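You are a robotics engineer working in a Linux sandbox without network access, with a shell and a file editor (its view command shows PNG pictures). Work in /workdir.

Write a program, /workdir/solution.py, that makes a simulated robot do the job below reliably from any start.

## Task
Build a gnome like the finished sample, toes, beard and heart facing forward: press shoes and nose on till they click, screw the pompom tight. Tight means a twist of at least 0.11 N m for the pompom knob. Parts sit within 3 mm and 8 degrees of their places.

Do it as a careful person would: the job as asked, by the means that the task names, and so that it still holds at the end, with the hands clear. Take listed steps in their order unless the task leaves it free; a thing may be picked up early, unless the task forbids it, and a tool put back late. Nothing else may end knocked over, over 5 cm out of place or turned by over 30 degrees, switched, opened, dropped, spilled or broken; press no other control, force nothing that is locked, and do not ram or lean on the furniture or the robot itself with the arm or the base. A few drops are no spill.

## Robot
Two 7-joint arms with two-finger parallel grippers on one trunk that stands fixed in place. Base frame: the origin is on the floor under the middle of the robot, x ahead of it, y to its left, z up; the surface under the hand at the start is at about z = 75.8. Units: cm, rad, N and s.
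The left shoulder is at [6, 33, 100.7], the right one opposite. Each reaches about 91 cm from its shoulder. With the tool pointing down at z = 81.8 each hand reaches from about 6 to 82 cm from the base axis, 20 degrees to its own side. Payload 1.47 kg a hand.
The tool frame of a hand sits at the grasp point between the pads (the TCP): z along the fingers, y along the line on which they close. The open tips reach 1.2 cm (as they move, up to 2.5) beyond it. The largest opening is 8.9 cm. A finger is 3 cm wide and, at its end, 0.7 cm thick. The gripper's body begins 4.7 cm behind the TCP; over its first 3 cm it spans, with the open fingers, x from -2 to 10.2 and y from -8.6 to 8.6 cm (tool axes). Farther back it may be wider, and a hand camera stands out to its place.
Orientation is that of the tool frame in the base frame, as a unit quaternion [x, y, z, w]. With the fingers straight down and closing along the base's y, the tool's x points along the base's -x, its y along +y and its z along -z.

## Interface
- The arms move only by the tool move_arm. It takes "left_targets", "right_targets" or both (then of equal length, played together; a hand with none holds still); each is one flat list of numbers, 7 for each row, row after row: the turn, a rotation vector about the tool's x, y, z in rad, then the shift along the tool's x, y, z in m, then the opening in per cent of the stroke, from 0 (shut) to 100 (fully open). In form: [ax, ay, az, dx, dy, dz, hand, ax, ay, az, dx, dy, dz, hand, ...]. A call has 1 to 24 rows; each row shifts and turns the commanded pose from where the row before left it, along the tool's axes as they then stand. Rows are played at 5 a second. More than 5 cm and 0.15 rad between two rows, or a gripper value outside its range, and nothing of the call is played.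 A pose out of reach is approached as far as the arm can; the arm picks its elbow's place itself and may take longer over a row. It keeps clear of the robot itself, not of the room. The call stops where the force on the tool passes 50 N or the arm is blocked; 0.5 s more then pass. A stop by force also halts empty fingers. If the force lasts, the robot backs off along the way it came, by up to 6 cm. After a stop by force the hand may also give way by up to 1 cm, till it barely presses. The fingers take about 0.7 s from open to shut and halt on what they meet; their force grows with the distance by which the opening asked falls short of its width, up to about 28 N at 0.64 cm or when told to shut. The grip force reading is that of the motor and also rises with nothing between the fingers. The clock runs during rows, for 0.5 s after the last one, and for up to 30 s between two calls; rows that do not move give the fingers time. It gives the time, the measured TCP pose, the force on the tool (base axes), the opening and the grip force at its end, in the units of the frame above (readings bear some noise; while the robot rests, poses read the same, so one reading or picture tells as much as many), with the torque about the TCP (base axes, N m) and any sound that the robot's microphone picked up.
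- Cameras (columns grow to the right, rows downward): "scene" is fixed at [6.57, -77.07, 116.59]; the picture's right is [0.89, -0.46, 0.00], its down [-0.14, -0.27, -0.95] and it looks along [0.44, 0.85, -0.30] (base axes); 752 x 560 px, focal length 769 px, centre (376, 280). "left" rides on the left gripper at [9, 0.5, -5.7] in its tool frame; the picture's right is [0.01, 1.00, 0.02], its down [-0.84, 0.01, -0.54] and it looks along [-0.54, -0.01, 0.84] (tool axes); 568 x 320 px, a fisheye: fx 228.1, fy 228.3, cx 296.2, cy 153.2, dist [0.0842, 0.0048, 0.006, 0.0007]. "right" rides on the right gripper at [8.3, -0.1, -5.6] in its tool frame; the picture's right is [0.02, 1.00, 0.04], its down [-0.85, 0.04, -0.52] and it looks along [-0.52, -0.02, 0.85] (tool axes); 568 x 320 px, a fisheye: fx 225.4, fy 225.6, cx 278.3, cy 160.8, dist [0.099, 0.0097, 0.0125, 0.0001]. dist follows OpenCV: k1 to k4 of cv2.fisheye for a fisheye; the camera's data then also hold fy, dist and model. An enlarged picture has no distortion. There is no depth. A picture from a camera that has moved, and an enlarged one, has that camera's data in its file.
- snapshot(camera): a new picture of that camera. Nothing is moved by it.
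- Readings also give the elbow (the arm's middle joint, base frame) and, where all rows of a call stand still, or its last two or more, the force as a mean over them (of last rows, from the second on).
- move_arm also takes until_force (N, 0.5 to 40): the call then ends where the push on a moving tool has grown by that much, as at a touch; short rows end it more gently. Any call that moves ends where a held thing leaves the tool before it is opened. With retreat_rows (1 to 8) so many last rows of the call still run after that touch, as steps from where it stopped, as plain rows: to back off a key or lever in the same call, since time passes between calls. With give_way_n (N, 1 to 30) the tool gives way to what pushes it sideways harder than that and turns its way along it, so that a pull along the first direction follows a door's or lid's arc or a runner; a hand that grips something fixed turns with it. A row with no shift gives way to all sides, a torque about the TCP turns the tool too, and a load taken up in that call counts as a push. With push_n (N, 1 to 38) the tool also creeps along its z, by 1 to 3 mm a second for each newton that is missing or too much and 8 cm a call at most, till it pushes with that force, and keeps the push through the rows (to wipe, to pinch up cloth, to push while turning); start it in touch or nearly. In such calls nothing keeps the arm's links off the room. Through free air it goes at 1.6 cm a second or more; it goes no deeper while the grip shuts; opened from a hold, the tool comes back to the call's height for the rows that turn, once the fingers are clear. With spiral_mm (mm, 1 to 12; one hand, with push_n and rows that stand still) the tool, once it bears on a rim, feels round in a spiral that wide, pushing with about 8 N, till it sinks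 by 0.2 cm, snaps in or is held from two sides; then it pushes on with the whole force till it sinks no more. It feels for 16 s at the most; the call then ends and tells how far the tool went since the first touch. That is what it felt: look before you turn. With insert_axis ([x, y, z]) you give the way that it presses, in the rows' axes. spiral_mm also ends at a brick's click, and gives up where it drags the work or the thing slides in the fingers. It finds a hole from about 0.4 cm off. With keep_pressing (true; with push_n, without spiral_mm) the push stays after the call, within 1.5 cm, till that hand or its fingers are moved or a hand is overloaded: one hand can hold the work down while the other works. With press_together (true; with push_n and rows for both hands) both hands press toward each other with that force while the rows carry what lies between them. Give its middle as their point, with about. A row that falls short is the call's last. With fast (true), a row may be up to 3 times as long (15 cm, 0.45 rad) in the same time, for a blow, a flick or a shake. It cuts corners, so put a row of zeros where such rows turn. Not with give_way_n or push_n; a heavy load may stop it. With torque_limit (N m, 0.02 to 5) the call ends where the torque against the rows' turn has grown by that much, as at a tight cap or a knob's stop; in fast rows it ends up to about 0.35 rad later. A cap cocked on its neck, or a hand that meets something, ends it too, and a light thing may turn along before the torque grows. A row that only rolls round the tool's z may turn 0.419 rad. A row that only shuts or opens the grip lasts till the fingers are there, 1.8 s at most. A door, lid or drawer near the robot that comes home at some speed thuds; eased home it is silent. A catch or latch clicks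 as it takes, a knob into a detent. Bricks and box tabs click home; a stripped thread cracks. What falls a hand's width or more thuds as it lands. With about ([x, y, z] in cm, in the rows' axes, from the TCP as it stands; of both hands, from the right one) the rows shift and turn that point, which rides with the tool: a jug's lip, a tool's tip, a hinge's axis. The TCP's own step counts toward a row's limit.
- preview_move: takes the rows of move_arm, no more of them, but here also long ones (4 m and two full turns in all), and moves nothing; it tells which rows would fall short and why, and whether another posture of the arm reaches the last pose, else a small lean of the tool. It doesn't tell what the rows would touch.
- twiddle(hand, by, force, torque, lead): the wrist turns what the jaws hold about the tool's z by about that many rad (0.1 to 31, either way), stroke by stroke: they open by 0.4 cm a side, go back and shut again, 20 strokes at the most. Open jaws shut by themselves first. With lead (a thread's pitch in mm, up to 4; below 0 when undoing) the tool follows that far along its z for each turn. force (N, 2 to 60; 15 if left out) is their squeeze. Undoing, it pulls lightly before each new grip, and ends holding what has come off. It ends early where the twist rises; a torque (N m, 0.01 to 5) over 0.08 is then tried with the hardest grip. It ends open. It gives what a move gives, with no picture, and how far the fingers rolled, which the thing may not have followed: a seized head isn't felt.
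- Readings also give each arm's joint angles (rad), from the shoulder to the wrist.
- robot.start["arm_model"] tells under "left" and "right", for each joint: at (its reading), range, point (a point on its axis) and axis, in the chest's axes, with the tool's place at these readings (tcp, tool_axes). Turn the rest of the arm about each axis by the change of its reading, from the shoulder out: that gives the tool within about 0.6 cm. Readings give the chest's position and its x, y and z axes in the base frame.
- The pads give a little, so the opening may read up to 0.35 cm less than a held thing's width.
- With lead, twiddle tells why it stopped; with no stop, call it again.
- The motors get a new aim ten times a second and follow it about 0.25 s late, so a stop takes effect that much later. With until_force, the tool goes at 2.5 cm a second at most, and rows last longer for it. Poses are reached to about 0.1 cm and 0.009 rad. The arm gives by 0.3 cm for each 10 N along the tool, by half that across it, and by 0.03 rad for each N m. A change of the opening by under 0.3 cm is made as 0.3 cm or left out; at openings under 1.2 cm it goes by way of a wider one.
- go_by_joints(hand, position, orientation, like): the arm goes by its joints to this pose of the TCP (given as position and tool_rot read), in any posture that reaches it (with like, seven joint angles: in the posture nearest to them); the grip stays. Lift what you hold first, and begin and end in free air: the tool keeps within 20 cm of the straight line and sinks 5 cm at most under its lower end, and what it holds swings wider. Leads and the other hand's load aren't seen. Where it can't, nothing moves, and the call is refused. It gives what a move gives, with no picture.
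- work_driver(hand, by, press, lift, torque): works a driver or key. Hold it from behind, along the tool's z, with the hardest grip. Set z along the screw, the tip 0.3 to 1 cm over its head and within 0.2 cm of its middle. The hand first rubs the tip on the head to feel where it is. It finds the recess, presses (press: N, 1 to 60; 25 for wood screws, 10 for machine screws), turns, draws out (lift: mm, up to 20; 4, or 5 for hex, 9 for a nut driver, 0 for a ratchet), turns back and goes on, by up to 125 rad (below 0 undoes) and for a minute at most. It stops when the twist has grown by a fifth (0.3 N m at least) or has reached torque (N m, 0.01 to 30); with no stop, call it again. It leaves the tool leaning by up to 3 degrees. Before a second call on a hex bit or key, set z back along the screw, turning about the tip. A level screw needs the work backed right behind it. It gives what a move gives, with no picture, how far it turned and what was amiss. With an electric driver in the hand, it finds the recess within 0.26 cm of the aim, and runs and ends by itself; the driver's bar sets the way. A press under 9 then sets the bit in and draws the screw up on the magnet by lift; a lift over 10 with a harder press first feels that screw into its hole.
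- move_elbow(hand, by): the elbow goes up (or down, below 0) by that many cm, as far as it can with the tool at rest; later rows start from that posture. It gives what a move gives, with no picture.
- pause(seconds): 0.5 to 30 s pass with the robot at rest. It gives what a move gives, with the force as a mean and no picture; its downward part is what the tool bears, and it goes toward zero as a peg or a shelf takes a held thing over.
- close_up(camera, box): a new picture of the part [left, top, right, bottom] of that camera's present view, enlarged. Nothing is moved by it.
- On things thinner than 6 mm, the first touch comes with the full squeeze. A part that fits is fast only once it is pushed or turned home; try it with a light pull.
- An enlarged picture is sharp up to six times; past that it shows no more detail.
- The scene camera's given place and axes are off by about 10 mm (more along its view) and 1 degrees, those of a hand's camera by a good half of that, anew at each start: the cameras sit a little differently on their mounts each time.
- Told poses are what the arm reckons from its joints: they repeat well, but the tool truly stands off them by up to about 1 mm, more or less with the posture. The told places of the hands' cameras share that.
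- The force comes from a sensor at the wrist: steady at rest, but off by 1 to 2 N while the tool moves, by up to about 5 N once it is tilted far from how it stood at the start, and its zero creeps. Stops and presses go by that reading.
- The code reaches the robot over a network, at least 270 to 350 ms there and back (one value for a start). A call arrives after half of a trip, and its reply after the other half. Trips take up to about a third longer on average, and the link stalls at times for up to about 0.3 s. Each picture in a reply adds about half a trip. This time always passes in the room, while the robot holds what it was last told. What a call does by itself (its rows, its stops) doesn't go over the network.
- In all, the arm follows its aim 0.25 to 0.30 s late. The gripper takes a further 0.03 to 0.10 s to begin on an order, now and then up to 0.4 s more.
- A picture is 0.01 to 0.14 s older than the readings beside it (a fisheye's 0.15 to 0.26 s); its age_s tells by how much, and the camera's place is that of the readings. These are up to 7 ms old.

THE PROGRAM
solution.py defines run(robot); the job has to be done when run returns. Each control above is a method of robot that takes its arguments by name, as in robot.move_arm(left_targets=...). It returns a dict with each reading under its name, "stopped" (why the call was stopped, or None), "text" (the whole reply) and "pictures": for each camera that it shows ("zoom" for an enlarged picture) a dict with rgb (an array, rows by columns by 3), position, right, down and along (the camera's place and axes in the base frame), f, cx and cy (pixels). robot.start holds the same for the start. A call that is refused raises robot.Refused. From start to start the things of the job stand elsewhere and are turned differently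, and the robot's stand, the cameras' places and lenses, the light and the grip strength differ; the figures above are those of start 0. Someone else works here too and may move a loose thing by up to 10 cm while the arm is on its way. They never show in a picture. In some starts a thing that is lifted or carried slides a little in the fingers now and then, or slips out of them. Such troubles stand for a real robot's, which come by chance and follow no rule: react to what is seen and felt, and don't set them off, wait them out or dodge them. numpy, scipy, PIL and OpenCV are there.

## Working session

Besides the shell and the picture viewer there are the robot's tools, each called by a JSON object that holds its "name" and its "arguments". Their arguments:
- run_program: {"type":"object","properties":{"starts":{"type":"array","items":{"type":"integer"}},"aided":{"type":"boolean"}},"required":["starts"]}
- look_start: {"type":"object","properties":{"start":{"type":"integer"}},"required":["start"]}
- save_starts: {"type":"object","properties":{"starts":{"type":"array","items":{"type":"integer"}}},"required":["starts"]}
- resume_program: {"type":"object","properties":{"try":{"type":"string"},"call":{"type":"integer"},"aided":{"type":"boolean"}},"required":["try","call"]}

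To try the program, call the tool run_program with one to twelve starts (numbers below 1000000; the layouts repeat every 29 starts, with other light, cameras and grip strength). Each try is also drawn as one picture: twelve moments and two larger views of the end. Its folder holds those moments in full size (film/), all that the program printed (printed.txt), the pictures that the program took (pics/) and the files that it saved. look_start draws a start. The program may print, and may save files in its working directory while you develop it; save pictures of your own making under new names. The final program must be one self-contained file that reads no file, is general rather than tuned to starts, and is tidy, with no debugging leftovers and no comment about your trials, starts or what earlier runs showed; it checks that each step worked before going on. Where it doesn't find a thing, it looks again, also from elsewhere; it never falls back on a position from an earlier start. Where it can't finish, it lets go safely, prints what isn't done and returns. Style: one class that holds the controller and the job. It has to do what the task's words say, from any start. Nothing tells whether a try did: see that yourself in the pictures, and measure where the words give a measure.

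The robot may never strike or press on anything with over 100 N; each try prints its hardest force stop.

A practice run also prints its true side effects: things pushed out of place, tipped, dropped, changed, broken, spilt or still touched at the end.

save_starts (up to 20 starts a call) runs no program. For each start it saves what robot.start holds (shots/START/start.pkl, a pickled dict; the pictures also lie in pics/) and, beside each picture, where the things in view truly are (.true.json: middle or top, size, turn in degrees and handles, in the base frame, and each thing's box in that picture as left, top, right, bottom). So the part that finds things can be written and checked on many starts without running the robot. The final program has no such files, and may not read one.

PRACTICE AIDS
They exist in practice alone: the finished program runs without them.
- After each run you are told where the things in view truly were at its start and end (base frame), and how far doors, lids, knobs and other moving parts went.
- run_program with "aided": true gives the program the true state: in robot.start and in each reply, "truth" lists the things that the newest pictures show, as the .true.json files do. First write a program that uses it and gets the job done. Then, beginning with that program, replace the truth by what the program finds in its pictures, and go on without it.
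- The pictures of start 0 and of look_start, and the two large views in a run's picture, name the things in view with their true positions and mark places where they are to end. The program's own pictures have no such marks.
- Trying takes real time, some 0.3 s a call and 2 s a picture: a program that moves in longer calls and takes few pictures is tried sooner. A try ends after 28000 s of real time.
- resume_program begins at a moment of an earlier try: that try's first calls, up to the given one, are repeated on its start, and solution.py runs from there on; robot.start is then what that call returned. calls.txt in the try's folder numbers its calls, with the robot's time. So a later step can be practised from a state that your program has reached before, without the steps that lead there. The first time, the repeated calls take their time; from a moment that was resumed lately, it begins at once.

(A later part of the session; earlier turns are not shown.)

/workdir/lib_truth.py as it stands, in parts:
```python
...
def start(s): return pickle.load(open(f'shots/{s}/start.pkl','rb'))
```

```bash
cd /workdir; ls -R runs | head -80; cut -c1-600 runs/003_start0/printed.txt | head -60; cat runs/003_start0/calls.txt | cut -c1-200
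```

```text
runs:
003_start0

runs/003_start0:
calls.txt
film
film.png
pics
printed.txt
solution.py

runs/003_start0/film:
00_0s.png
01_0s.png
02_0s.png
03_5s.png
04_5s.png
05_5s.png
06_5s.png
07_5s.png
08_5s.png
09_8s.png
10_8s.png
11_8s.png

runs/003_start0/pics:
000_left.json
000_left.png
000_right.json
000_right.png
000_scene.json
000_scene.png
002_right.json
002_right.png
003_zoom.json
003_zoom.png
004_zoom.json
004_zoom.png
005_zoom.json
005_zoom.png
007_zoom.json
007_zoom.png
009_zoom.json
009_zoom.png
010_zoom.json
010_zoom.png
011_zoom.json
011_zoom.png
012_zoom.json
012_zoom.png
/workdir/runs/003_start0
['Refused', 'start']
[{'name': 'log slice base', 'centre': [54.8, -3.2, 86.6], 'size': [14.0, 14.0, 21.4], 'yaw': -36.0, 'tilt': 0, 'foot_top_z': [75.8, 97.3]}, {'name': 'gnome body', 'centre': [45.9, -26.7, 79.1], 'size': [5.6, 5.6, 6.6], 'yaw': 22.0, 'tilt': 0, 'foot_top_z': [75.8, 82.4]}, {'name': 'gnome beard', 'centre': [51.1, 24.3, 81.8], 'size': [7.0, 6.9, 6.8], 'yaw': -86.0, 'tilt': 90, 'foot_top_z': [78.3, 85.2]}, {'name': 'gnome hat', 'centre': [40.3, -18.7, 80.2], 'size': [5.8, 5.8, 8.8], 'yaw': 97.0, 'tilt': 0, 'foot_top_z': [75.8, 84.6]}, {'name': 'heart pick', 'centre': [41.4, 16.9, 76.4], 'size': [4
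real 0.7229883670806885
t: 1.1
left_position: [37.82, 37.71, 106.56]
left_tool_rot: [0.0, 1.0, 0.0, 0.0]
left_contact_force: [-0.4, -0.4, -0.5]
left_ft_torque: [0.05, -0.06, -0.01]
left_grip_width: 8.88
left_grasp_force: 0.1
left_joint angles: [-1.005, -0.696, 0.602, 2.236, 0.372, 1.513, 2.599]
left_elbow: [0.2, 18.32, 126.0]
right_position: [45.01, -5.96, 104.0]
right_tool_rot: [0.0, 1.0, 0.0, -0.001]
right_contact_force: [0.1, 0.2, 0.3]
right_ft_torque: [-0.04, 0.02, -0.01]
right_grip_width: 8.88
right_grasp_force: 0.0
right_joint angles: [0.639, -0.014, -0.033, 1.847, 0.0, 1.311, -2.534]
right_elbow: [10.01, -30.3, 130.1]
right joints allow a turn about the tool's z of: [5.585, -0.524]
chest position: [-0.0, 0.0, 100.69]
chest axes: [[1.0, 0.0, 0.0001], [0.0, 1.0, 0.0], [-0.0001, 0.0, 1.0]]
['stopped', 'text', 't', 'left_position', 'left_tool_rot', 'left_contact_force', 'left_ft_torque', 'left_grip_width', 'left_grasp_force', 'left_joint angles', 'left_elbow', 'right_position', 'right_tool_rot', 'right_contact_force', 'right_ft_torque', 'right_grip_width', 'right_grasp_force', 'right_joint angles', 'right_elbow', "right joints allow a turn about the tool's z of", 'chest position', 'chest axes', 'truth', 'pictures'] []
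err [0.01 0.04 0.  ] [ 0.    -0.002  0.   ]
snap 0.7969794273376465 taken ['stopped', 'text', 'taken', 'truth', 'pictures']
zoom 0.7691776752471924 5.35 times; it has an f, cx and cy of its own
zoom {'position': array([ 36.62,  -6.12, 109.66]), 'right': array([-0.0193,  0.9989, -0.0429]), 'down': array([0.8523, 0.0388, 0.5216]), 'along': array([ 0.5227, -0.0265, -0.8521]), 'f': 1205.4, 'cx': 135.3, 'cy': 59.1, 'age_s': 0.18, 'rgb': (568, 568, 3)}
zoom 0.8910582065582275 2.52 times; it has an f, cx and cy of its own
zoom {'position': array([ 36.61,  -6.12, 109.66]), 'right': array([-0.0192,  0.9989, -0.0428]), 'down': array([0.8523, 0.0387, 0.5216]), 'along': array([ 0.5227, -0.0264, -0.8521]), 'f': 567.7, 'cx': 309.8, 'cy': 347.9, 'age_s': 0.173, 'rgb': (568, 568, 3)}
zoom 0.8276464939117432 0.59 times; it has an f, cx and cy of its own
zoom {'position': array([ 36.62,  -6.12, 109.66]), 'right': array([-0.0192,  0.9989, -0.0428]), 'down': array([0.8523, 0.0388, 0.5215]), 'along': array([ 0.5226, -0.0265, -0.8521]), 'f': 132.4, 'cx': 283.8, 'cy': 283.8, 'age_s': 0.198, 'rgb': (568, 568, 3)}
real 1.017272710800171
t: 4.8
left_position: [37.84, 37.71, 106.56]
left_tool_rot: [0.0, 1.0, 0.0, 0.0]
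left_contact_force: [-0.1, -0.3, -0.4]
left_ft_torque: [0.05, -0.01, -0.01]
left_grip_width: 8.88
left_grasp_force: 0.0
left_joint angles: [-1.005, -0.696, 0.602, 2.234, 0.372, 1.513, 2.599]
left_elbow: [0.2, 18.42, 126.01]
right_position: [45.0, -6.0, 107.97]
right_tool_rot: [0.246, 0.969, 0.001, 0.002]
right_contact_force: [-0.1, 0.0, -0.3]
right_ft_torque: [-0.02, -0.01, -0.01]
right_grip_width: 8.88
right_grasp_force: 0.1
right_joint angles: [0.628, -0.017, -0.023, 1.738, -0.002, 1.417, -2.037]
right_elbow: [9.89, -30.29, 130.09]
right joints allow a turn about the tool's z of: [5.061, -0.873]
chest position: [0.01, 0.0, 100.69]
chest axes: [[1.0, 0.0, 0.0], [0.0, 1.0, 0.0], [0.0, 0.0, 1.0]]
['stopped', 'text', 't', 'left_position', 'left_tool_rot', 'left_contact_force', 'left_ft_torque', 'left_grip_width', 'left_grasp_force', 'left_joint angles', 'left_elbow', 'right_position', 'right_tool_rot', 'right_contact_force', 'right_ft_torque', 'right_grip_width', 'right_grasp_force', 'right_joint angles', 'right_elbow', "right joints allow a turn about the tool's z of", 'chest position', 'chest axes', 'truth', 'pictures'] []
err [ 0.    0.   -0.03] [0.0029282  0.00338172 0.00276468]
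zoom {'position': array([  6.57, -77.07, 116.59]), 'right': array([ 0.8881, -0.4596,  0.    ]), 'down': array([-0.1372, -0.2651, -0.9544]), 'along': array([ 0.4386,  0.8477, -0.2985]), 'f': 2534.1, 'cx': 791.1, 'cy': 428.2, 'age_s': 0.042, 'rgb': (560, 752, 3)}
zoom {'position': array([  6.57, -77.07, 116.59]), 'right': array([ 0.8881, -0.4596,  0.    ]), 'down': array([-0.1372, -0.2651, -0.9544]), 'along': array([ 0.4386,  0.8477, -0.2985]), 'f': 3615.7, 'cx': 1062.2, 'cy': 233.0, 'age_s': 0.028, 'rgb': (560, 752, 3)}
right hand would fall short: row 3 (row 3: the arm is stretched; short by 34.5 cm and 0.0 rad; no clear posture reaches the last pose from here)
1 1.1 s move_arm
2 1.5 s snapshot
3 2.0 s close_up
4 2.5 s close_up
5 2.9 s close_up
6 4.8 s move_arm
7 5.1 s close_up
8 5.7 s close_up
9 6.2 s close_up
10 6.7 s close_up
11 7.2 s close_up
12 7.7 s preview_move
```

View /workdir/runs/003_start0/film.png

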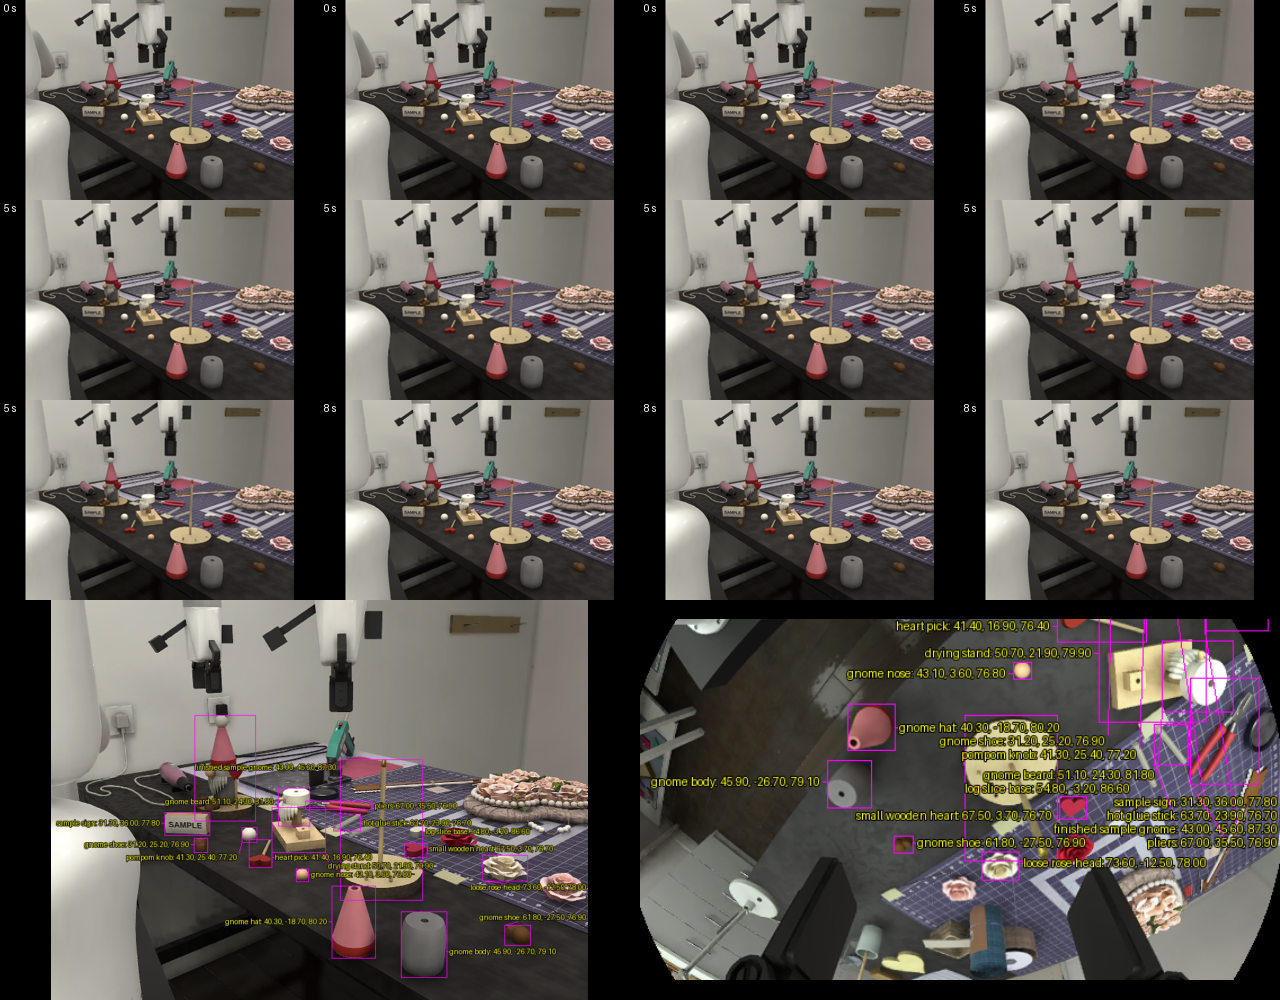

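```bash
cd /workdir; cat > mont.py <<'E'
import sys,cv2,numpy as np,glob,os
def mont(files,out,cols=3,h=None,label=True):
    ims=[]
    for f in files:
        im=cv2.imread(f) if isinstance(f,str) else f
        if h: im=cv2.resize(im,(int(im.shape[1]*h/im.shape[0]),h),interpolation=cv2.INTER_AREA)
        if label and isinstance(f,str): cv2.putText(im,os.path.basename(f)[:-4],(4,14),0,0.5,(0,255,0),1)
        ims.append(im)
    H=max(i.shape[0] for i in ims); W=max(i.shape[1] for i in ims)
    rows=(len(ims)+cols-1)//cols
    o=np.zeros((rows*H,cols*W,3),np.uint8)
    for k,i in enumerate(ims): o[k//cols*H:k//cols*H+i.shape[0],k%cols*W:k%cols*W+i.shape[1]]=i
    cv2.imwrite(out,o)
if __name__=='__main__':
    mont(sys.argv[4:],sys.argv[1],int(sys.argv[2]),int(sys.argv[3]) or None)
E
P=runs/003_start0/pics; python3 mont.py pics/a.png 3 0 $P/003_zoom.png $P/004_zoom.png $P/005_zoom.png $P/007_zoom.png $P/010_zoom.png $P/011_zoom.png; tail -8 runs/003_start0/printed.txt | cut -c1-200
```

```text
right joints allow a turn about the tool's z of: [5.061, -0.873]
chest position: [0.01, 0.0, 100.69]
chest axes: [[1.0, 0.0, 0.0], [0.0, 1.0, 0.0], [0.0, 0.0, 1.0]]
['stopped', 'text', 't', 'left_position', 'left_tool_rot', 'left_contact_force', 'left_ft_torque', 'left_grip_width', 'left_grasp_force', 'left_joint angles', 'left_elbow', 'right_position', 'right_to
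err [ 0.    0.   -0.03] [0.0029282  0.00338172 0.00276468]
zoom {'position': array([  6.57, -77.07, 116.59]), 'right': array([ 0.8881, -0.4596,  0.    ]), 'down': array([-0.1372, -0.2651, -0.9544]), 'along': array([ 0.4386,  0.8477, -0.2985]), 'f': 2534.1, 'c
zoom {'position': array([  6.57, -77.07, 116.59]), 'right': array([ 0.8881, -0.4596,  0.    ]), 'down': array([-0.1372, -0.2651, -0.9544]), 'along': array([ 0.4386,  0.8477, -0.2985]), 'f': 3615.7, 'c
right hand would fall short: row 3 (row 3: the arm is stretched; short by 34.5 cm and 0.0 rad; no clear posture reaches the last pose from here)
```

View /workdir/pics/a.png

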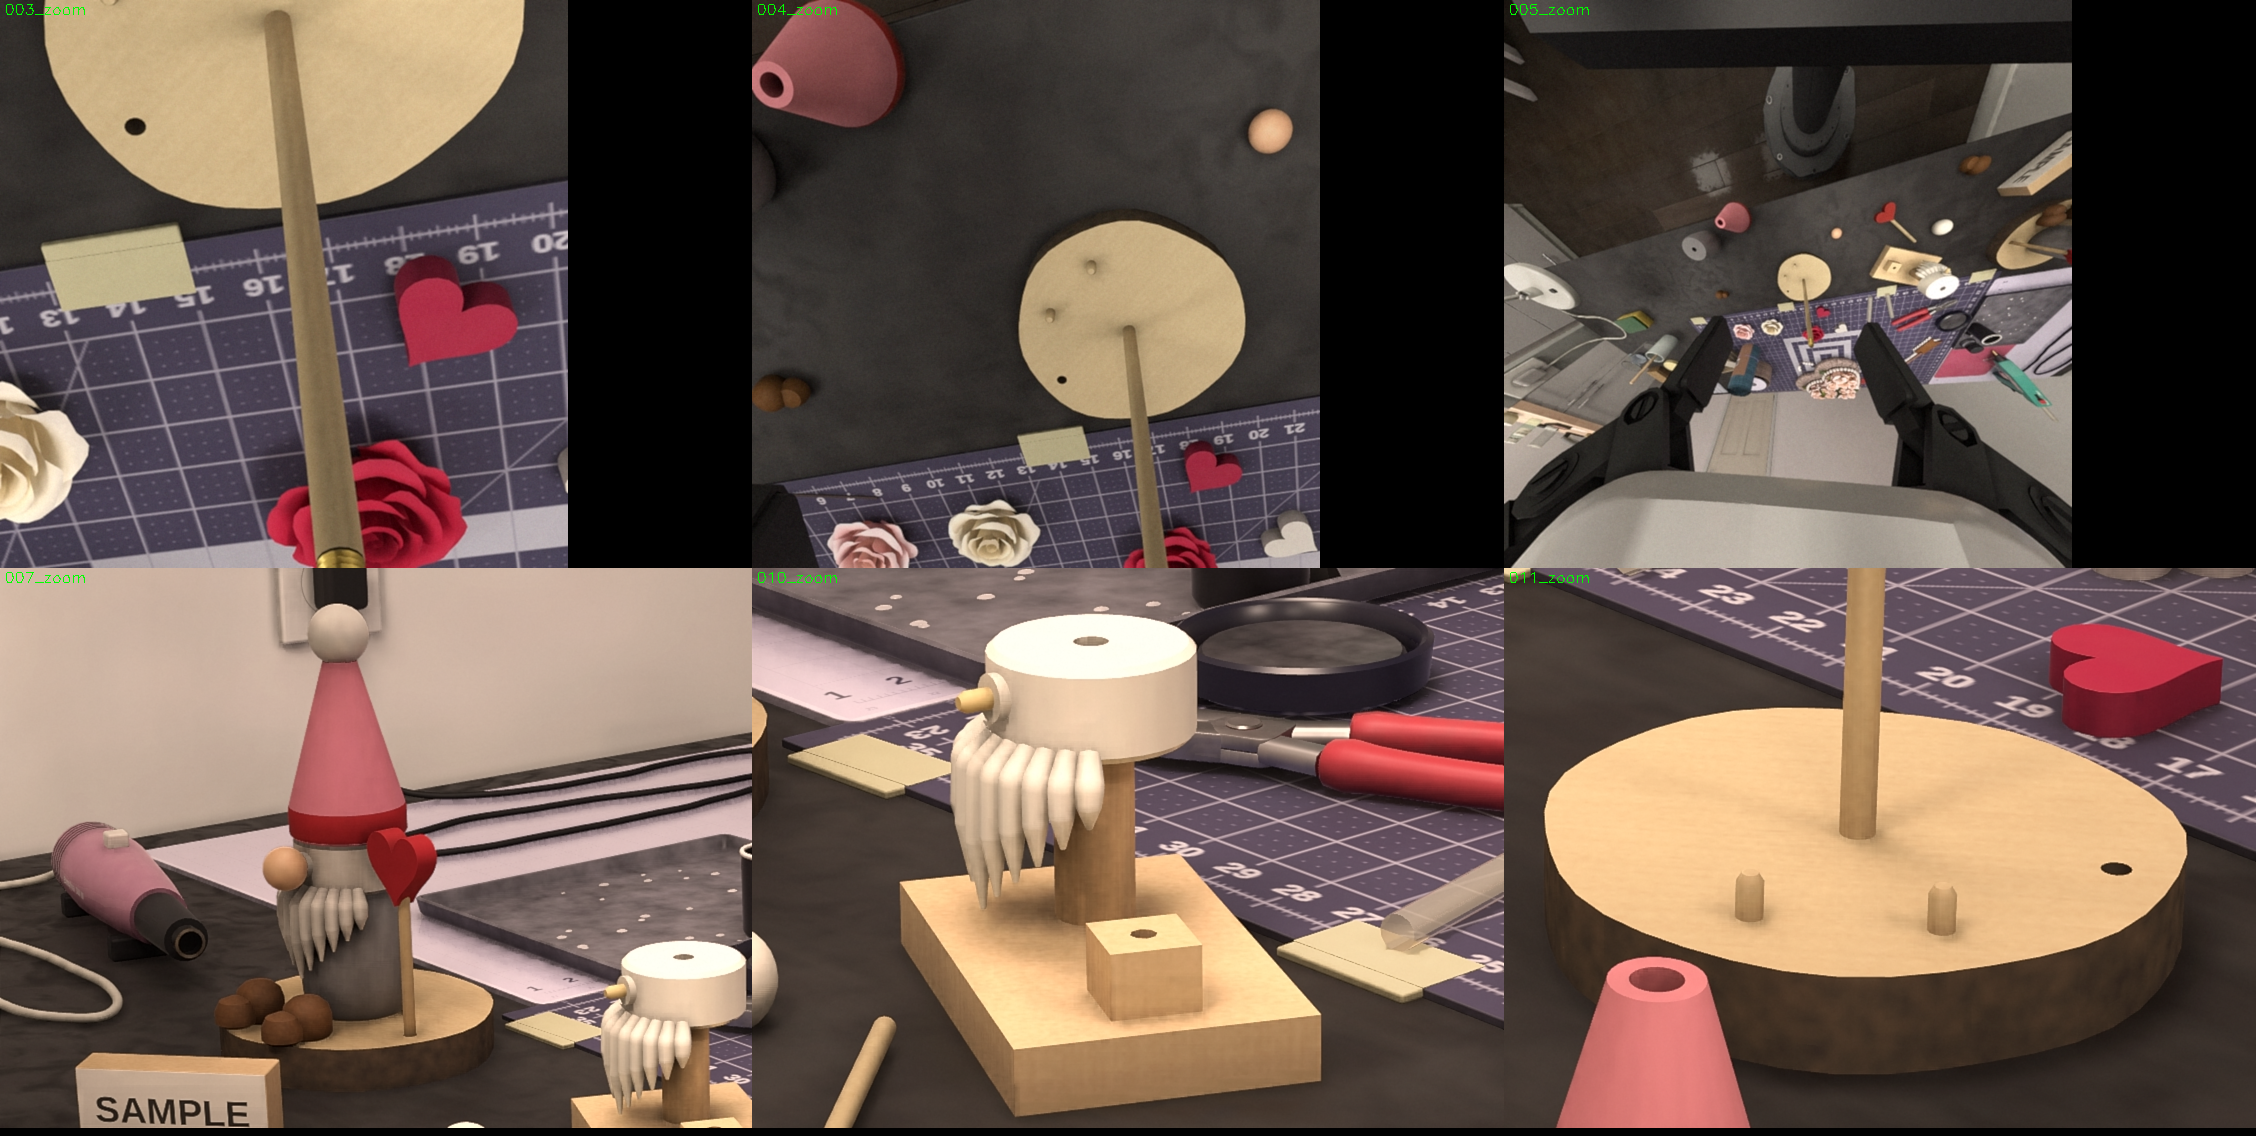

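```bash
mkdir -p /workdir/dev; cd /workdir; cat > dev/base.py <<'E'
import numpy as np, pickle, cv2, time, os
from scipy.spatial.transform import Rotation as Rot
def rot(v): return Rot.from_rotvec(v).as_matrix()
def rotvec(R): return Rot.from_matrix(R).as_rotvec()
def unit(v): v=np.asarray(v,float); return v/np.linalg.norm(v)
def Rz(a): return rot([0,0,a])
D=np.diag([-1.,1,-1])
rad=np.radians
def tool(az,tilt=0.0):
    "az: heading of tool -x (deg); tilt>0: fingers lean toward az, camera under"
    return Rz(rad(az))@rot([0,-rad(tilt),0])@D
class Dev:
    def __init__(s,robot):
        s.robot=robot; s.r=robot.start; s.log=[]; s.pics=[]; s.g={h:100. for h in('left','right')}
        s.cmd={h:s.pose(h) for h in s.g}
    def pose(s,h): return np.array(s.r[h+'_position']),Rot.from_quat(s.r[h+'_tool_rot']).as_matrix()
    def call(s,name,**k):
        r=getattr(s.robot,name)(**k)
        if 'left_position' in r:
            s.r=r; s.log.append((name,k,{a:b for a,b in r.items() if a not in('pictures',)}))
        return r
    def move(s,h,p,R=None,g=None,step=4.5,turn=0.14,hold=0,**k):
        p0,R0=s.pose(h); p=np.array(p,float)
        if R is None: R=s.cmd[h][1]
        if g is not None: s.g[h]=float(g)
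        rv=rotvec(R0.T@R)
        n=int(max(np.ceil(np.linalg.norm(p-p0)/step),np.ceil(np.linalg.norm(rv)/turn),1))
        rows=[]
        for i in range(n):
            Ri=R0@rot(rv*i/n)
            rows.append(list(rv/n)+list(Ri.T@(p-p0)/n/100)+[s.g[h]])
        rows+=[[0]*6+[s.g[h]]]*hold
        for j in range(0,len(rows),24):
            r=s.call('move_arm',**{h+'_targets':[float(x) for r in rows[j:j+24] for x in r]},**k)
            if r['stopped']: break
        s.cmd[h]=(p,R)
        s.show(h,p,R)
        return r
    def show(s,h,p=None,R=None):
        r=s.r; a,b=s.pose(h)
        e='' if p is None else 'err %s %s'%(np.round(a-p,2),np.round(rotvec(b.T@R),3))
        print(r['t'],h,np.round(a,2),e,'q',r[h+'_joint angles'],'F',r[h+'_contact_force'],'T',r[h+'_ft_torque'],'w',r[h+'_grip_width'],r[h+'_grasp_force'],r['stopped'] or '',[ (k,v) for k,v in r.items() if 'sound' in k or 'hear' in k] or '')
    def keep(s,p,cam,tag):
        p=dict(p); p['cam']=cam; p['tag']=tag
        p['tool']={h:s.pose(h) for h in s.g}; p['width']={h:s.r[h+'_grip_width'] for h in s.g}; p['q']={h:s.r[h+'_joint angles'] for h in s.g}
        s.pics.append(p); return p
    def snap(s,cam,tag=''):
        r=s.robot.snapshot(camera=cam); s.truth=r.get('truth'); return s.keep(r['pictures'][cam],cam,tag)
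    def campose(s,cam):
        c=s.robot.start['pictures'][cam]; Rc=np.array([c['right'],c['down'],c['along']]).T; pc=np.array(c['position'])
        if cam=='scene': return pc,Rc,c
        p0=np.array(s.robot.start[cam+'_position']); R0=Rot.from_quat(s.robot.start[cam+'_tool_rot']).as_matrix()
        p,R=s.pose(cam)
        return p+R@R0.T@(pc-p0),R@R0.T@Rc,c
    def zoom(s,cam,P,radius,tag=''):
        pc,Rc,c=s.campose(cam)
        v=Rc.T@(np.array(P,float)-pc); d=np.linalg.norm(v)
        if cam=='scene':
            u=v[:2]/v[2]*c['f']+[c['cx'],c['cy']]; r=radius/d*c['f']
        else:
            th=np.arctan2(np.hypot(*v[:2]),v[2]); k=c['dist']
            td=th*(1+k[0]*th**2+k[1]*th**4+k[2]*th**6+k[3]*th**8)
            u=v[:2]/max(np.hypot(*v[:2]),1e-9)*td*c['f']+[c['cx'],c['cy']]; r=radius/d*c['f']
        H,W=c['rgb'].shape[:2]
        box=[max(u[0]-r,0),max(u[1]-r,0),min(u[0]+r,W),min(u[1]+r,H)]
        try: rr=s.robot.close_up(camera=cam,box=[float(b) for b in box])
        except s.robot.Refused as e: print('refused',box,e); return
        s.truth=rr.get('truth')
        p=s.keep(rr['pictures']['zoom'],cam,tag); p['box']=box; return p
    def box(s,cam,box,tag=''):
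        rr=s.robot.close_up(camera=cam,box=[float(b) for b in box])
        p=s.keep(rr['pictures']['zoom'],cam,tag); p['box']=box; return p
    def look(s,h,P,dist,az,el):
        "camera of h at dist from P, looking along heading az, el degrees from straight down"
        R=tool(az,el-32); pc,Rc,c=s.campose(h); p,Rt=s.pose(h)
        off=Rt.T@(pc-p); ax=Rt.T@Rc[:,2]
        return np.array(P,float)-dist*R@ax-R@off,R
    def save(s):
        pickle.dump({'pics':s.pics,'log':s.log,'start':s.robot.start},open('data.pkl','wb'))
E
cat > dev/e1.py <<'E'
def run(robot):
    s=Dev(robot)
    try:
        s.move('left',[35,45,112],tool(0))
        B=[54.8,-3.2,78]
        for az,el,dist in [(0,32,42),(-45,32,40),(-100,32,40),(-160,32,40),(-100,10,42),(-20,5,42),(15,55,44),(-40,55,40),(10,32,36)]:
            p,R=s.look('right',B,dist,az,el); s.move('right',p,R,hold=1)
            s.box('right',[160,40,400,280],'cal'); s.zoom('right',B,8,'base'); s.zoom('right',[54.8,-3.2,96],2,'tip')
        # gripper pictures, right hand seen by the left
        s.move('right',[42,-14,108],tool(0))
        s.move('left',[40,22,113],tool(-90,55))
        s.snap('left','g')
        for az in (0,-90,-179):
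            s.move('right',[42,-14,108],tool(az),hold=1)
            s.zoom('left',[42,-14,118],17,'grip'); s.zoom('left',[42,-14,110],7,'grip')
            if az==-90:
                for g in (60,30,0,100):
                    s.move('right',[42,-14,108],tool(az),g=g,hold=4); s.zoom('left',[42,-14,110],7,'grip')
    finally: s.save()
E
cat dev/base.py dev/e1.py > solution.py
```

```text
(no output)
```

{"name": "run_program", "arguments": {"starts": [0]}}

```text
start 0: the program ran to its end; ended at 61 s after 57 calls; force stops 0; side effects: none; picture: runs/004_start0/film.png
truly, at the start (base frame, cm): log slice base middle [54.8, -3.2, 86.6], turned -36.0 degrees; gnome body middle [45.9, -26.7, 79.1], turned 22.0 degrees; gnome beard middle [51.1, 24.3, 81.8], turned -86.0 degrees; gnome hat middle [40.3, -18.7, 80.2], turned 97.0 degrees; heart pick middle [41.4, 16.9, 76.4], turned -32.0 degrees; gnome shoe middle [61.8, -27.5, 76.9], turned 178.0 degrees; gnome shoe middle [31.2, 25.2, 76.9], turned -10.0 degrees; gnome nose middle [43.1, 3.6, 76.8], turned -110.0 degrees; pompom knob middle [41.3, 25.4, 77.2], turned -176.0 degrees; finished sample gnome middle [43.0, 45.6, 87.3], turned -71.0 degrees; sample sign middle [31.3, 36.0, 77.8], turned -33.0 degrees; drying stand middle [50.7, 21.9, 79.9], turned -100.0 degrees; small wooden heart middle [67.5, 3.7, 76.7], turned 62.0 degrees; hot glue stick middle [63.7, 23.9, 76.7], turned 120.0 degrees; pliers middle [67.0, 35.5, 76.9], turned 137.0 degrees; round pin dish middle [68.7, 45.1, 77.0], turned 107.0 degrees
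truly, at the end (base frame, cm): log slice base middle [54.8, -3.2, 86.6], turned -36.0 degrees; gnome body middle [45.9, -26.7, 79.1], turned 22.0 degrees; gnome beard middle [51.1, 24.3, 81.8], turned -86.0 degrees; gnome hat middle [40.3, -18.7, 80.2], turned 97.0 degrees; heart pick middle [41.4, 16.9, 76.4], turned -32.0 degrees; gnome shoe middle [61.8, -27.5, 76.9], turned 178.0 degrees; gnome shoe middle [31.2, 25.2, 76.9], turned -10.0 degrees; gnome nose middle [43.1, 3.6, 76.8], turned -110.0 degrees; pompom knob middle [41.3, 25.4, 77.2], turned -176.0 degrees; drying stand middle [50.7, 21.9, 79.9], turned -100.0 degrees; sample sign middle [31.3, 36.0, 77.8], turned -33.0 degrees; finished sample gnome middle [43.0, 45.6, 87.3], turned -71.0 degrees; hot glue stick middle [63.7, 23.9, 76.7], turned 120.0 degrees; loose rose head middle [73.6, -12.5, 78.0], turned -147.0 degrees; small wooden heart middle [67.5, 3.7, 76.7], turned 62.0 degrees; hot glue stick middle [65.5, 18.5, 76.7], turned 106.0 degrees
truly, parts that move: heat tool switch slides from 0 (shut) to 13 (open) mm: 0 at the start, 0 to 0 on the way, 0 at the end
58, -1.04] F [0.8, -0.1, 0.6] T [-0.02, 0.13, 0.03] w 8.88 0.1  
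20.6 right [ 56.53  -2.41 110.88] err [-0.2   0.14 -0.08] [ 0.17   0.024 -0.381] q [0.328, 0.822, 0.122, 0.459, 0.351, 2.028, -1.824] F [0.5, 0.6, 1.0] T [-0.14, 0.03, 0.05] w 8.88 0.1  
25.3 right [ 29.46  -8.75 101.56] err [-0.02 -0.13 -0.  ] [0.002 0.003 0.004] q [0.782, -0.768, 0.133, 2.655, -0.175, 0.927, -2.431] F [0.1, -0.4, -0.5] T [0.07, 0.0, 0.01] w 8.88 0.0  
29.2 right [38.34 12.27 99.22] err [ 0.07  0.01 -0.02] [-0.003  0.001  0.001] q [0.682, 0.391, 0.534, 1.534, -0.579, 1.44, -1.117] F [-0.2, -0.4, -0.7] T [0.01, -0.04, 0.01] w 8.88 0.0  
33.2 right [ 44.29  -3.96 103.01] err [-0.06 -0.05  0.04] [ 0.006  0.005 -0.002] q [0.206, 0.0, 0.442, 1.861, 0.003, 1.276, -2.669] F [0.0, 0.3, 0.1] T [-0.05, 0.0, 0.0] w 8.88 0.0  
36.4 right [ 42.1  -13.99 107.98] err [ 0.1   0.01 -0.02] [ 0.002 -0.002  0.004] q [0.124, -0.253, 0.311, 1.969, 0.08, 1.415, -2.731] F [0.2, 0.2, -0.3] T [-0.03, 0.03, 0.0] w 8.88 0.0  
39.8 left [ 39.92  21.97 113.01] err [-0.08 -0.03  0.01] [-0.001  0.002 -0.003] q [-0.457, -0.424, 0.136, 2.217, 0.951, 1.716, 1.185] F [-1.1, -0.3, 0.4] T [0.08, -0.08, 0.11] w 8.88 0.1  
41.6 right [ 41.98 -13.93 108.08] err [-0.02  0.07  0.08] [ 0.    -0.002 -0.004] q [0.124, -0.255, 0.312, 1.967, 0.08, 1.421, -2.723] F [0.0, 0.2, -0.1] T [-0.03, 0.01, 0.0] w 8.88 0.1  
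46.0 right [ 42.03 -14.02 107.91] err [ 0.03 -0.02 -0.09] [-0.001  0.004 -0.   ] q [-0.033, -0.271, 0.447, 1.969, 0.113, 1.421, -1.189] F [0.1, 0.1, -0.2] T [-0.03, 0.03, 0.0] w 8.88 0.1  
48.9 right [ 42.01 -14.02 108.02] err [ 0.01 -0.02  0.02] [ 0.001 -0.004  0.001] q [-0.033, -0.276, 0.442, 1.972, 0.12, 1.417, -1.196] F [0.0, 0.1, -0.2] T [-0.03, 0.01, 0.0] w 5.28 0.1  
51.2 right [ 42.02 -14.01 108.02] err [ 0.02 -0.01  0.02] [-0.001  0.004  0.001] q [-0.033, -0.269, 0.447, 1.965, 0.113, 1.424, -1.19] F [0.0, 0.2, -0.1] T [-0.03, 0.01, 0.0] w 2.67 0.1  
53.6 right [ 41.92 -14.02 107.91] err [-0.08 -0.02 -0.09] [ 0.001 -0.004 -0.   ] q [-0.031, -0.278, 0.443, 1.977, 0.122, 1.415, -1.194] F [0.0, 0.1, 0.0] T [-0.02, 0.01, -0.01] w 0.0 22.5  
55.9 right [ 42.03 -14.02 108.04] err [ 0.03 -0.02  0.04] [-0.001  0.004 -0.   ] q [-0.033, -0.269, 0.445, 1.965, 0.113, 1.424, -1.189] F [-0.2, 0.1, 0.0] T [-0.02, -0.01, 0.0] w 8.88 0.1  
59.9 right [ 42.01 -14.   107.99] err [ 0.01  0.   -0.01] [0.002 0.002 0.001] q [-0.264, -0.309, 0.634, 1.965, 0.182, 1.433, 0.304] F [0.0, 0.2, 0.0] T [-0.03, 0.02, 0.0] w 8.88 0.0
```

```bash
cd /workdir; head -5 runs/004_start0/printed.txt; cat > dev/load.py <<'E'
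import pickle,numpy as np,cv2,sys,glob
sys.path.insert(0,'/workdir')
from mont import mont
def load(run):
    f=glob.glob(f'/workdir/runs/{int(run):03d}_*/data.pkl')[0]
    return pickle.load(open(f,'rb'))
def show(pics,out='/workdir/pics/a.png',cols=4,h=None,idx=None):
    ims=[]
    for k,p in enumerate(pics):
        im=np.ascontiguousarray((p['rgb'] if isinstance(p,dict) else p)[...,::-1]).copy()
        cv2.putText(im,str(idx[k] if idx is not None else k)+' '+(p.get('tag','') if isinstance(p,dict) else ''),(4,18),0,0.6,(0,255,0),2); ims.append(im)
    mont(ims,out,cols,h)
E
cd dev; python3 -c "
from load import *
d=load(4); P=d['pics']
i=[k for k,p in enumerate(P) if p['tag']=='grip']
show([P[k] for k in i[:6]+i[6:10:2]],cols=4,idx=i[:6]+i[6:10:2])
for n,k,r in d['log'][3:5]: print(r['text'])
"
```

```text
1.5 left [ 34.97  45.08 112.  ] err [-0.03  0.08  0.  ] [0. 0. 0.] q [-1.065, -0.618, 0.442, 2.086, 0.251, 1.625, 2.459] F [0.1, 0.0, 0.0] T [0.01, 0.0, -0.01] w 8.88 0.0  
3.0 right [ 41.19  -1.94 108.07] err [-0.06 -0.01 -0.02] [-0.002  0.     0.   ] q [0.691, -0.031, 0.031, 1.751, 0.0, 1.424, -2.419] F [-0.1, 0.1, -0.2] T [-0.03, -0.01, -0.02] w 8.88 0.0  
6.7 right [ 46.92   6.5  106.38] err [ 0.1 -0.  -0. ] [ 0.002 -0.005 -0.   ] q [0.742, 0.326, 0.03, 1.344, -0.005, 1.47, -1.583] F [0.0, 0.0, -0.1] T [-0.01, 0.01, -0.01] w 8.88 0.1  
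10.4 right [ 56.13   8.44 106.33] err [-2.04 -0.46 -0.05] [ 0.003 -0.     0.167] q [0.707, 0.934, -0.079, 0.353, 0.065, 1.854, -0.887] F [-0.1, -0.1, -0.5] T [0.01, -0.01, 0.0] w 8.88 0.0  
13.3 right [ 57.13   7.41 106.27] err [-9.84  7.48 -0.11] [ 0.008 -0.007  1.084] q [0.689, 0.864, -0.066, 0.483, 0.047, 1.787, -0.777] F [0.0, 0.0, 0.0] T [0.0, 0.0, -0.02] w 8.88 0.0  
t: 10.4
left_position: [35.0, 45.04, 111.97]
left_tool_rot: [0.0, 1.0, 0.0, 0.0]
left_contact_force: [-0.4, -0.3, -0.1]
left_ft_torque: [0.05, -0.05, 0.0]
left_grip_width: 8.88
left_grasp_force: 0.2
left_joint angles: [-1.063, -0.618, 0.443, 2.086, 0.251, 1.623, 2.461]
left_elbow: [1.59, 20.5, 127.3]
right_position: [56.13, 8.44, 106.33]
right_tool_rot: [0.71, 0.705, 0.001, 0.001]
right_contact_force: [-0.1, -0.1, -0.5]
right_ft_torque: [0.01, -0.01, 0.0]
right_grip_width: 8.88
right_grasp_force: 0.0
right_joint angles: [0.707, 0.934, -0.079, 0.353, 0.065, 1.854, -0.887]
right_elbow: [26.51, -16.0, 113.9]
right hand out of reach, approached as far as the arm can: row 6 (row 6: the arm is stretched; short by 0.5 cm and 0.035 rad)
right joints allow a turn about the tool's z of: [4.014, -2.269]
chest position: [0.02, 0.0, 100.69]
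chest axes: [[1.0, 0.0, -0.0001], [0.0, 1.0, 0.0], [0.0001, 0.0, 1.0]]
t: 13.3
left_position: [35.01, 45.04, 111.98]
left_tool_rot: [0.0, 1.0, 0.0, 0.0]
left_contact_force: [-0.4, -0.1, -0.2]
left_ft_torque: [0.02, -0.07, 0.0]
left_grip_width: 8.88
left_grasp_force: 0.0
left_joint angles: [-1.063, -0.618, 0.443, 2.086, 0.251, 1.623, 2.461]
left_elbow: [1.59, 20.5, 127.3]
right_position: [57.13, 7.41, 106.27]
right_tool_rot: [0.754, 0.657, 0.004, 0.003]
right_contact_force: [0.0, 0.0, 0.0]
right_ft_torque: [0.0, 0.0, -0.02]
right_grip_width: 8.88
right_grasp_force: 0.0
right_joint angles: [0.689, 0.864, -0.066, 0.483, 0.047, 1.787, -0.777]
right_elbow: [26.0, -16.89, 115.68]
right hand out of reach, approached as far as the arm can: row 2 (row 2: the arm is stretched; short by 1.6 cm and 0.14 rad)
right joints allow a turn about the tool's z of: [3.84, -2.269]
chest position: [0.02, 0.0, 100.69]
chest axes: [[1.0, 0.0, -0.0001], [0.0, 1.0, 0.0], [0.0001, 0.0, 1.0]]
```

View /workdir/pics/a.png

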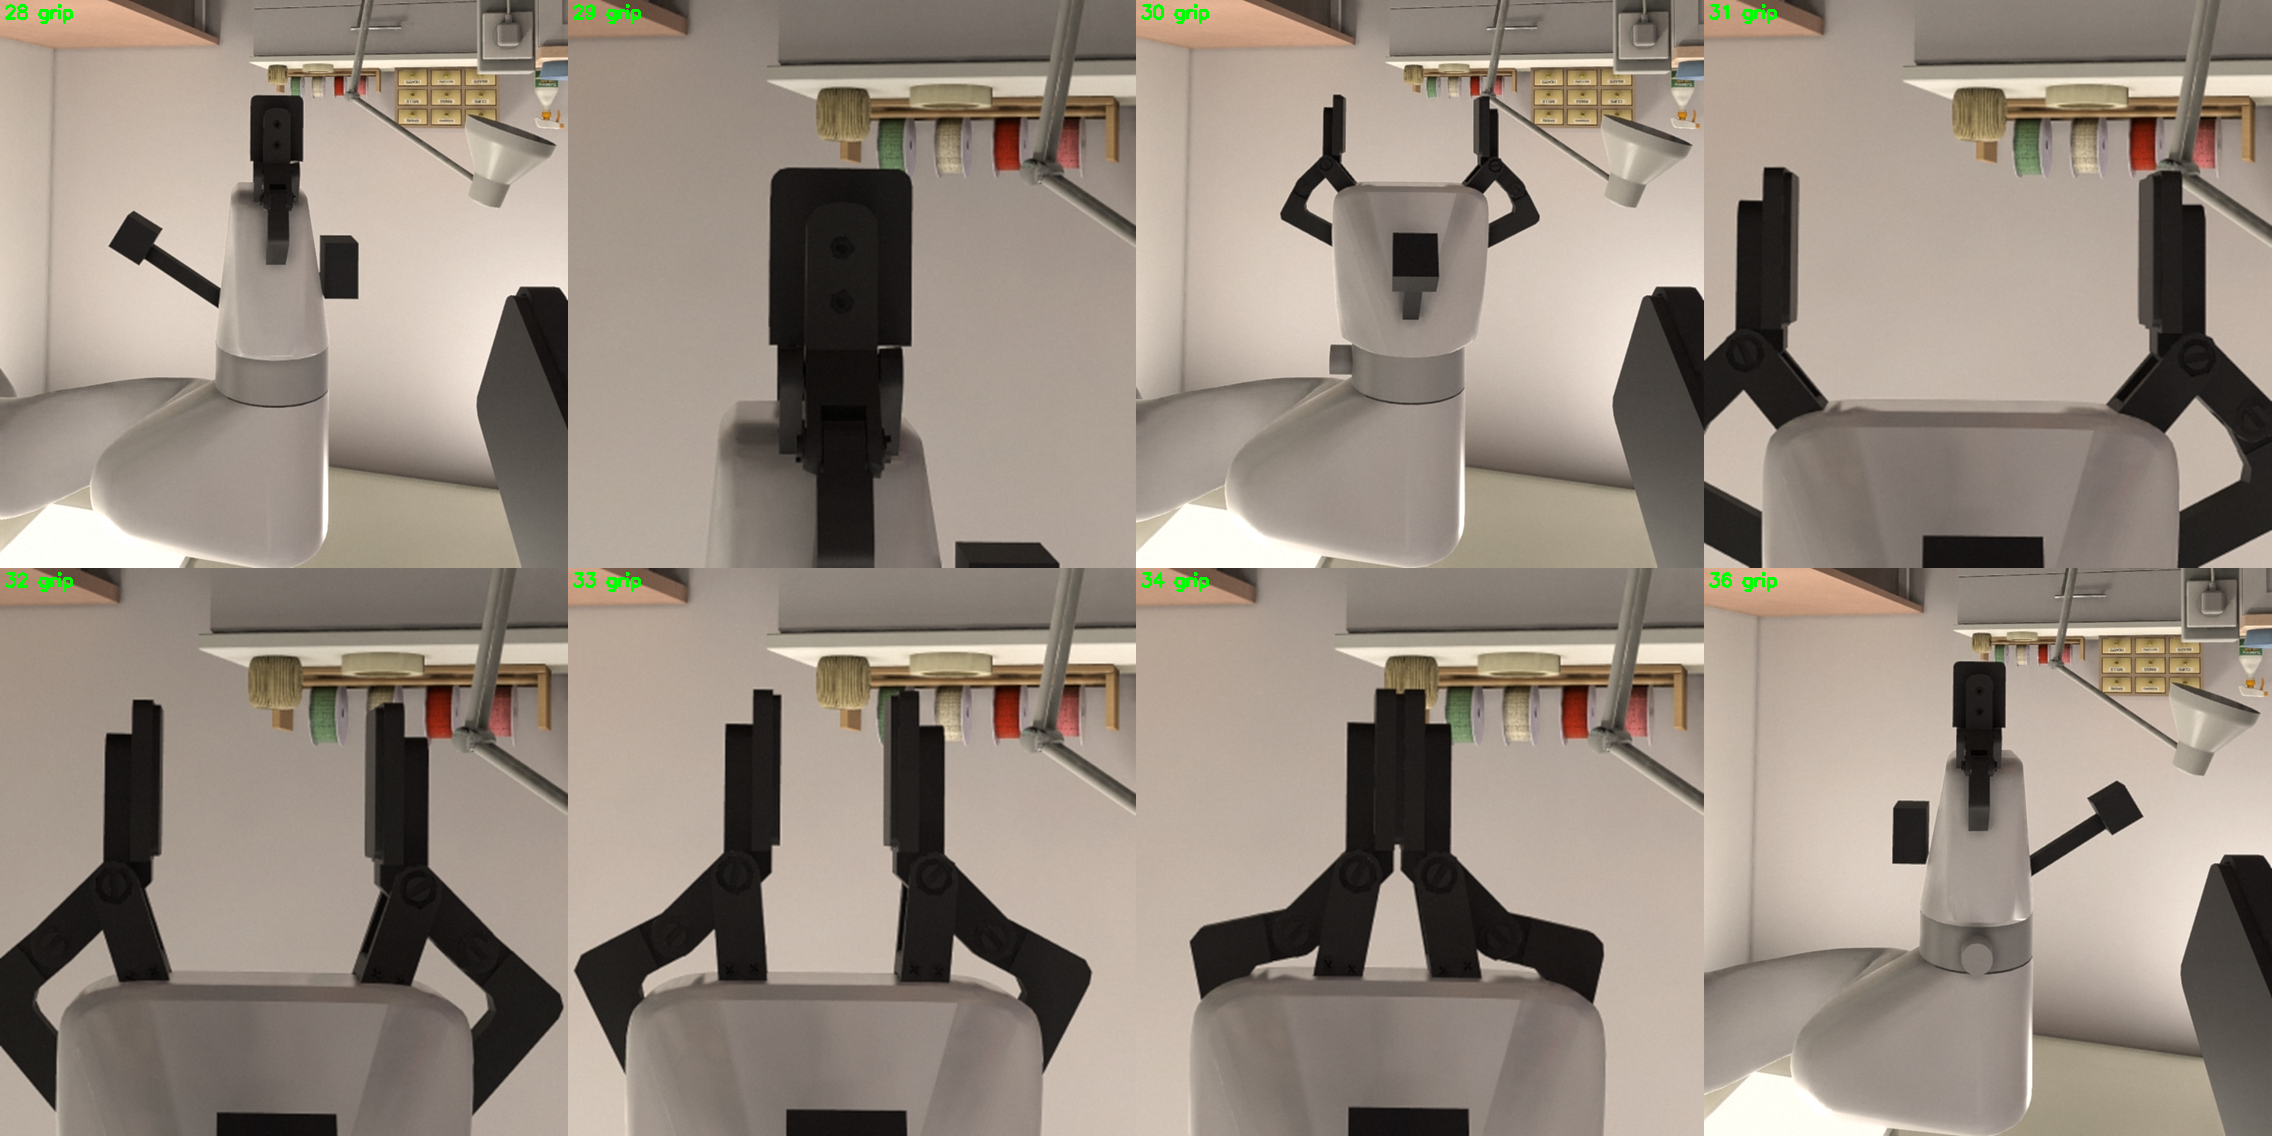

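```bash
cd /workdir/dev; cat > cal1.py <<'E'
from load import *
from scipy.spatial.transform import Rotation as Rot
from scipy.optimize import least_squares
import time
def camRT(p): 
    R=np.array([p['right'],p['down'],p['along']]).T
    U,_,V=np.linalg.svd(R); return np.array(p['position'],float),U@V
def feats(p):
    g=cv2.cvtColor(p['rgb'],cv2.COLOR_RGB2GRAY)
    k,d=cv2.SIFT_create(1500,contrastThreshold=0.02,enable_precise_upscale=True).detectAndCompute(g,None)
    return np.array([x.pt for x in k]),d
def rays(p,uv,off=0.5): return np.c_[(uv[:,0]+off-p['cx'])/p['f'],(uv[:,1]+off-p['cy'])/p['f'],np.ones(len(uv))]
def matches(P):
    F=[feats(p) for p in P]; M=[]
    for i in range(len(P)):
        for j in range(i):
            if np.linalg.norm(P[i]['position']-P[j]['position'])<4: continue
            m=cv2.BFMatcher().knnMatch(F[i][1],F[j][1],k=2)
            m=[a for a,b in m if a.distance<0.7*b.distance]
            if len(m)<8: continue
            M.append((i,j,F[i][0][[a.queryIdx for a in m]],F[j][0][[a.trainIdx for a in m]]))
    return M
def resid(x,P,M,off=0.5,per=None):
    dR=Rot.from_rotvec(x[:3]).as_matrix(); out=[]
    C=[]
    for k,p in enumerate(P):
        c,R=camRT(p); C.append((c+R@x[3:6],R@dR))
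    for i,j,a,b in M:
        ra=rays(P[i],a,off); rb=rays(P[j],b,off)
        if len(x)>6: ra[:,:2]*=1+x[6]; rb[:,:2]*=1+x[6]
        ra=ra@C[i][1].T; rb=rb@C[j][1].T
        ra/=np.linalg.norm(ra,axis=1)[:,None]; rb/=np.linalg.norm(rb,axis=1)[:,None]
        n=np.cross(ra,rb); n/=np.linalg.norm(n,axis=1)[:,None]
        out.append(n@(C[i][0]-C[j][0]))
    return out
if __name__=='__main__':
    d=load(4); P=[p for p in d['pics'] if p['tag'] in('cal',)]
    t=time.time(); M=matches(P); print(time.time()-t,[(i,j,len(a)) for i,j,a,b in M])
    for off in (0,0.5,1.0):
      for n in (6,7):
        x=np.zeros(n)
        for sc in (0.3,0.1,0.03):
            x=least_squares(lambda x:np.concatenate(resid(x,P,M,off)),x,loss='cauchy',f_scale=sc).x
        r=resid(x,P,M,off); a=np.concatenate(r)
        print(off,np.round(x,4),np.median(abs(a)),np.mean(abs(a)<0.1))
    print([(i,j,round(float(np.median(e)),3)) for (i,j,_,_),e in zip(M,r)])
E
python3 cal1.py
```

```text
1.1615326404571533 [(1, 0, 106), (2, 0, 48), (2, 1, 145), (3, 0, 42), (3, 1, 110), (4, 0, 82), (4, 1, 115), (4, 2, 185), (4, 3, 211), (5, 0, 103), (5, 1, 149), (5, 2, 164), (5, 3, 172), (5, 4, 377), (6, 0, 40), (6, 1, 27), (6, 2, 41), (6, 3, 23), (6, 4, 17), (6, 5, 19), (7, 0, 36), (7, 1, 70), (7, 2, 28), (7, 3, 41), (7, 4, 21), (7, 5, 36), (7, 6, 39), (8, 0, 342), (8, 1, 77), (8, 2, 46), (8, 3, 56), (8, 4, 49), (8, 5, 85), (8, 6, 58), (8, 7, 36)]
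0 [ 0.0888 -0.1891 -0.6607 -0.4111  0.4306 39.9756] 0.388973182165569 0.2665832290362954
0 [ 2.36000e-02  5.74000e-02  1.00680e+00  2.96300e-01 -1.31600e-01
  4.52239e+01 -9.95800e-01] 0.06537284334734152 0.5750938673341677
0.5 [ 0.0894 -0.1904 -0.6606 -0.4103  0.4304 39.9764] 0.38891114918561603 0.266270337922403
0.5 [-6.4100000e-02  3.1700000e-02 -1.9675000e+00 -1.7162800e+02
 -2.2291100e+01 -2.8157135e+03 -1.0000000e+00] 0.06571317182443155 0.5757196495619524
1.0 [ 0.09   -0.1917 -0.6605 -0.4095  0.4301 39.9773] 0.3885927052241168 0.266270337922403
1.0 [ 2.3600e-02  5.7400e-02  1.0068e+00  2.9630e-01 -1.3160e-01  4.5224e+01
 -9.9580e-01] 0.06537276827903246 0.5750938673341677
[(1, 0, 0.005), (2, 0, 0.735), (2, 1, 0.869), (3, 0, 0.941), (3, 1, 1.301), (4, 0, 0.047), (4, 1, -0.003), (4, 2, -0.017), (4, 3, -0.238), (5, 0, 0.067), (5, 1, 0.002), (5, 2, 0.174), (5, 3, 0.022), (5, 4, -0.015), (6, 0, 0.076), (6, 1, -0.002), (6, 2, 0.825), (6, 3, 1.124), (6, 4, 0.149), (6, 5, 0.188), (7, 0, 0.061), (7, 1, -0.162), (7, 2, 0.577), (7, 3, 1.241), (7, 4, -0.193), (7, 5, -0.126), (7, 6, 0.095), (8, 0, 0.001), (8, 1, -0.077), (8, 2, 0.521), (8, 3, 0.651), (8, 4, -0.185), (8, 5, -0.175), (8, 6, 0.37), (8, 7, 0.153)]
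```

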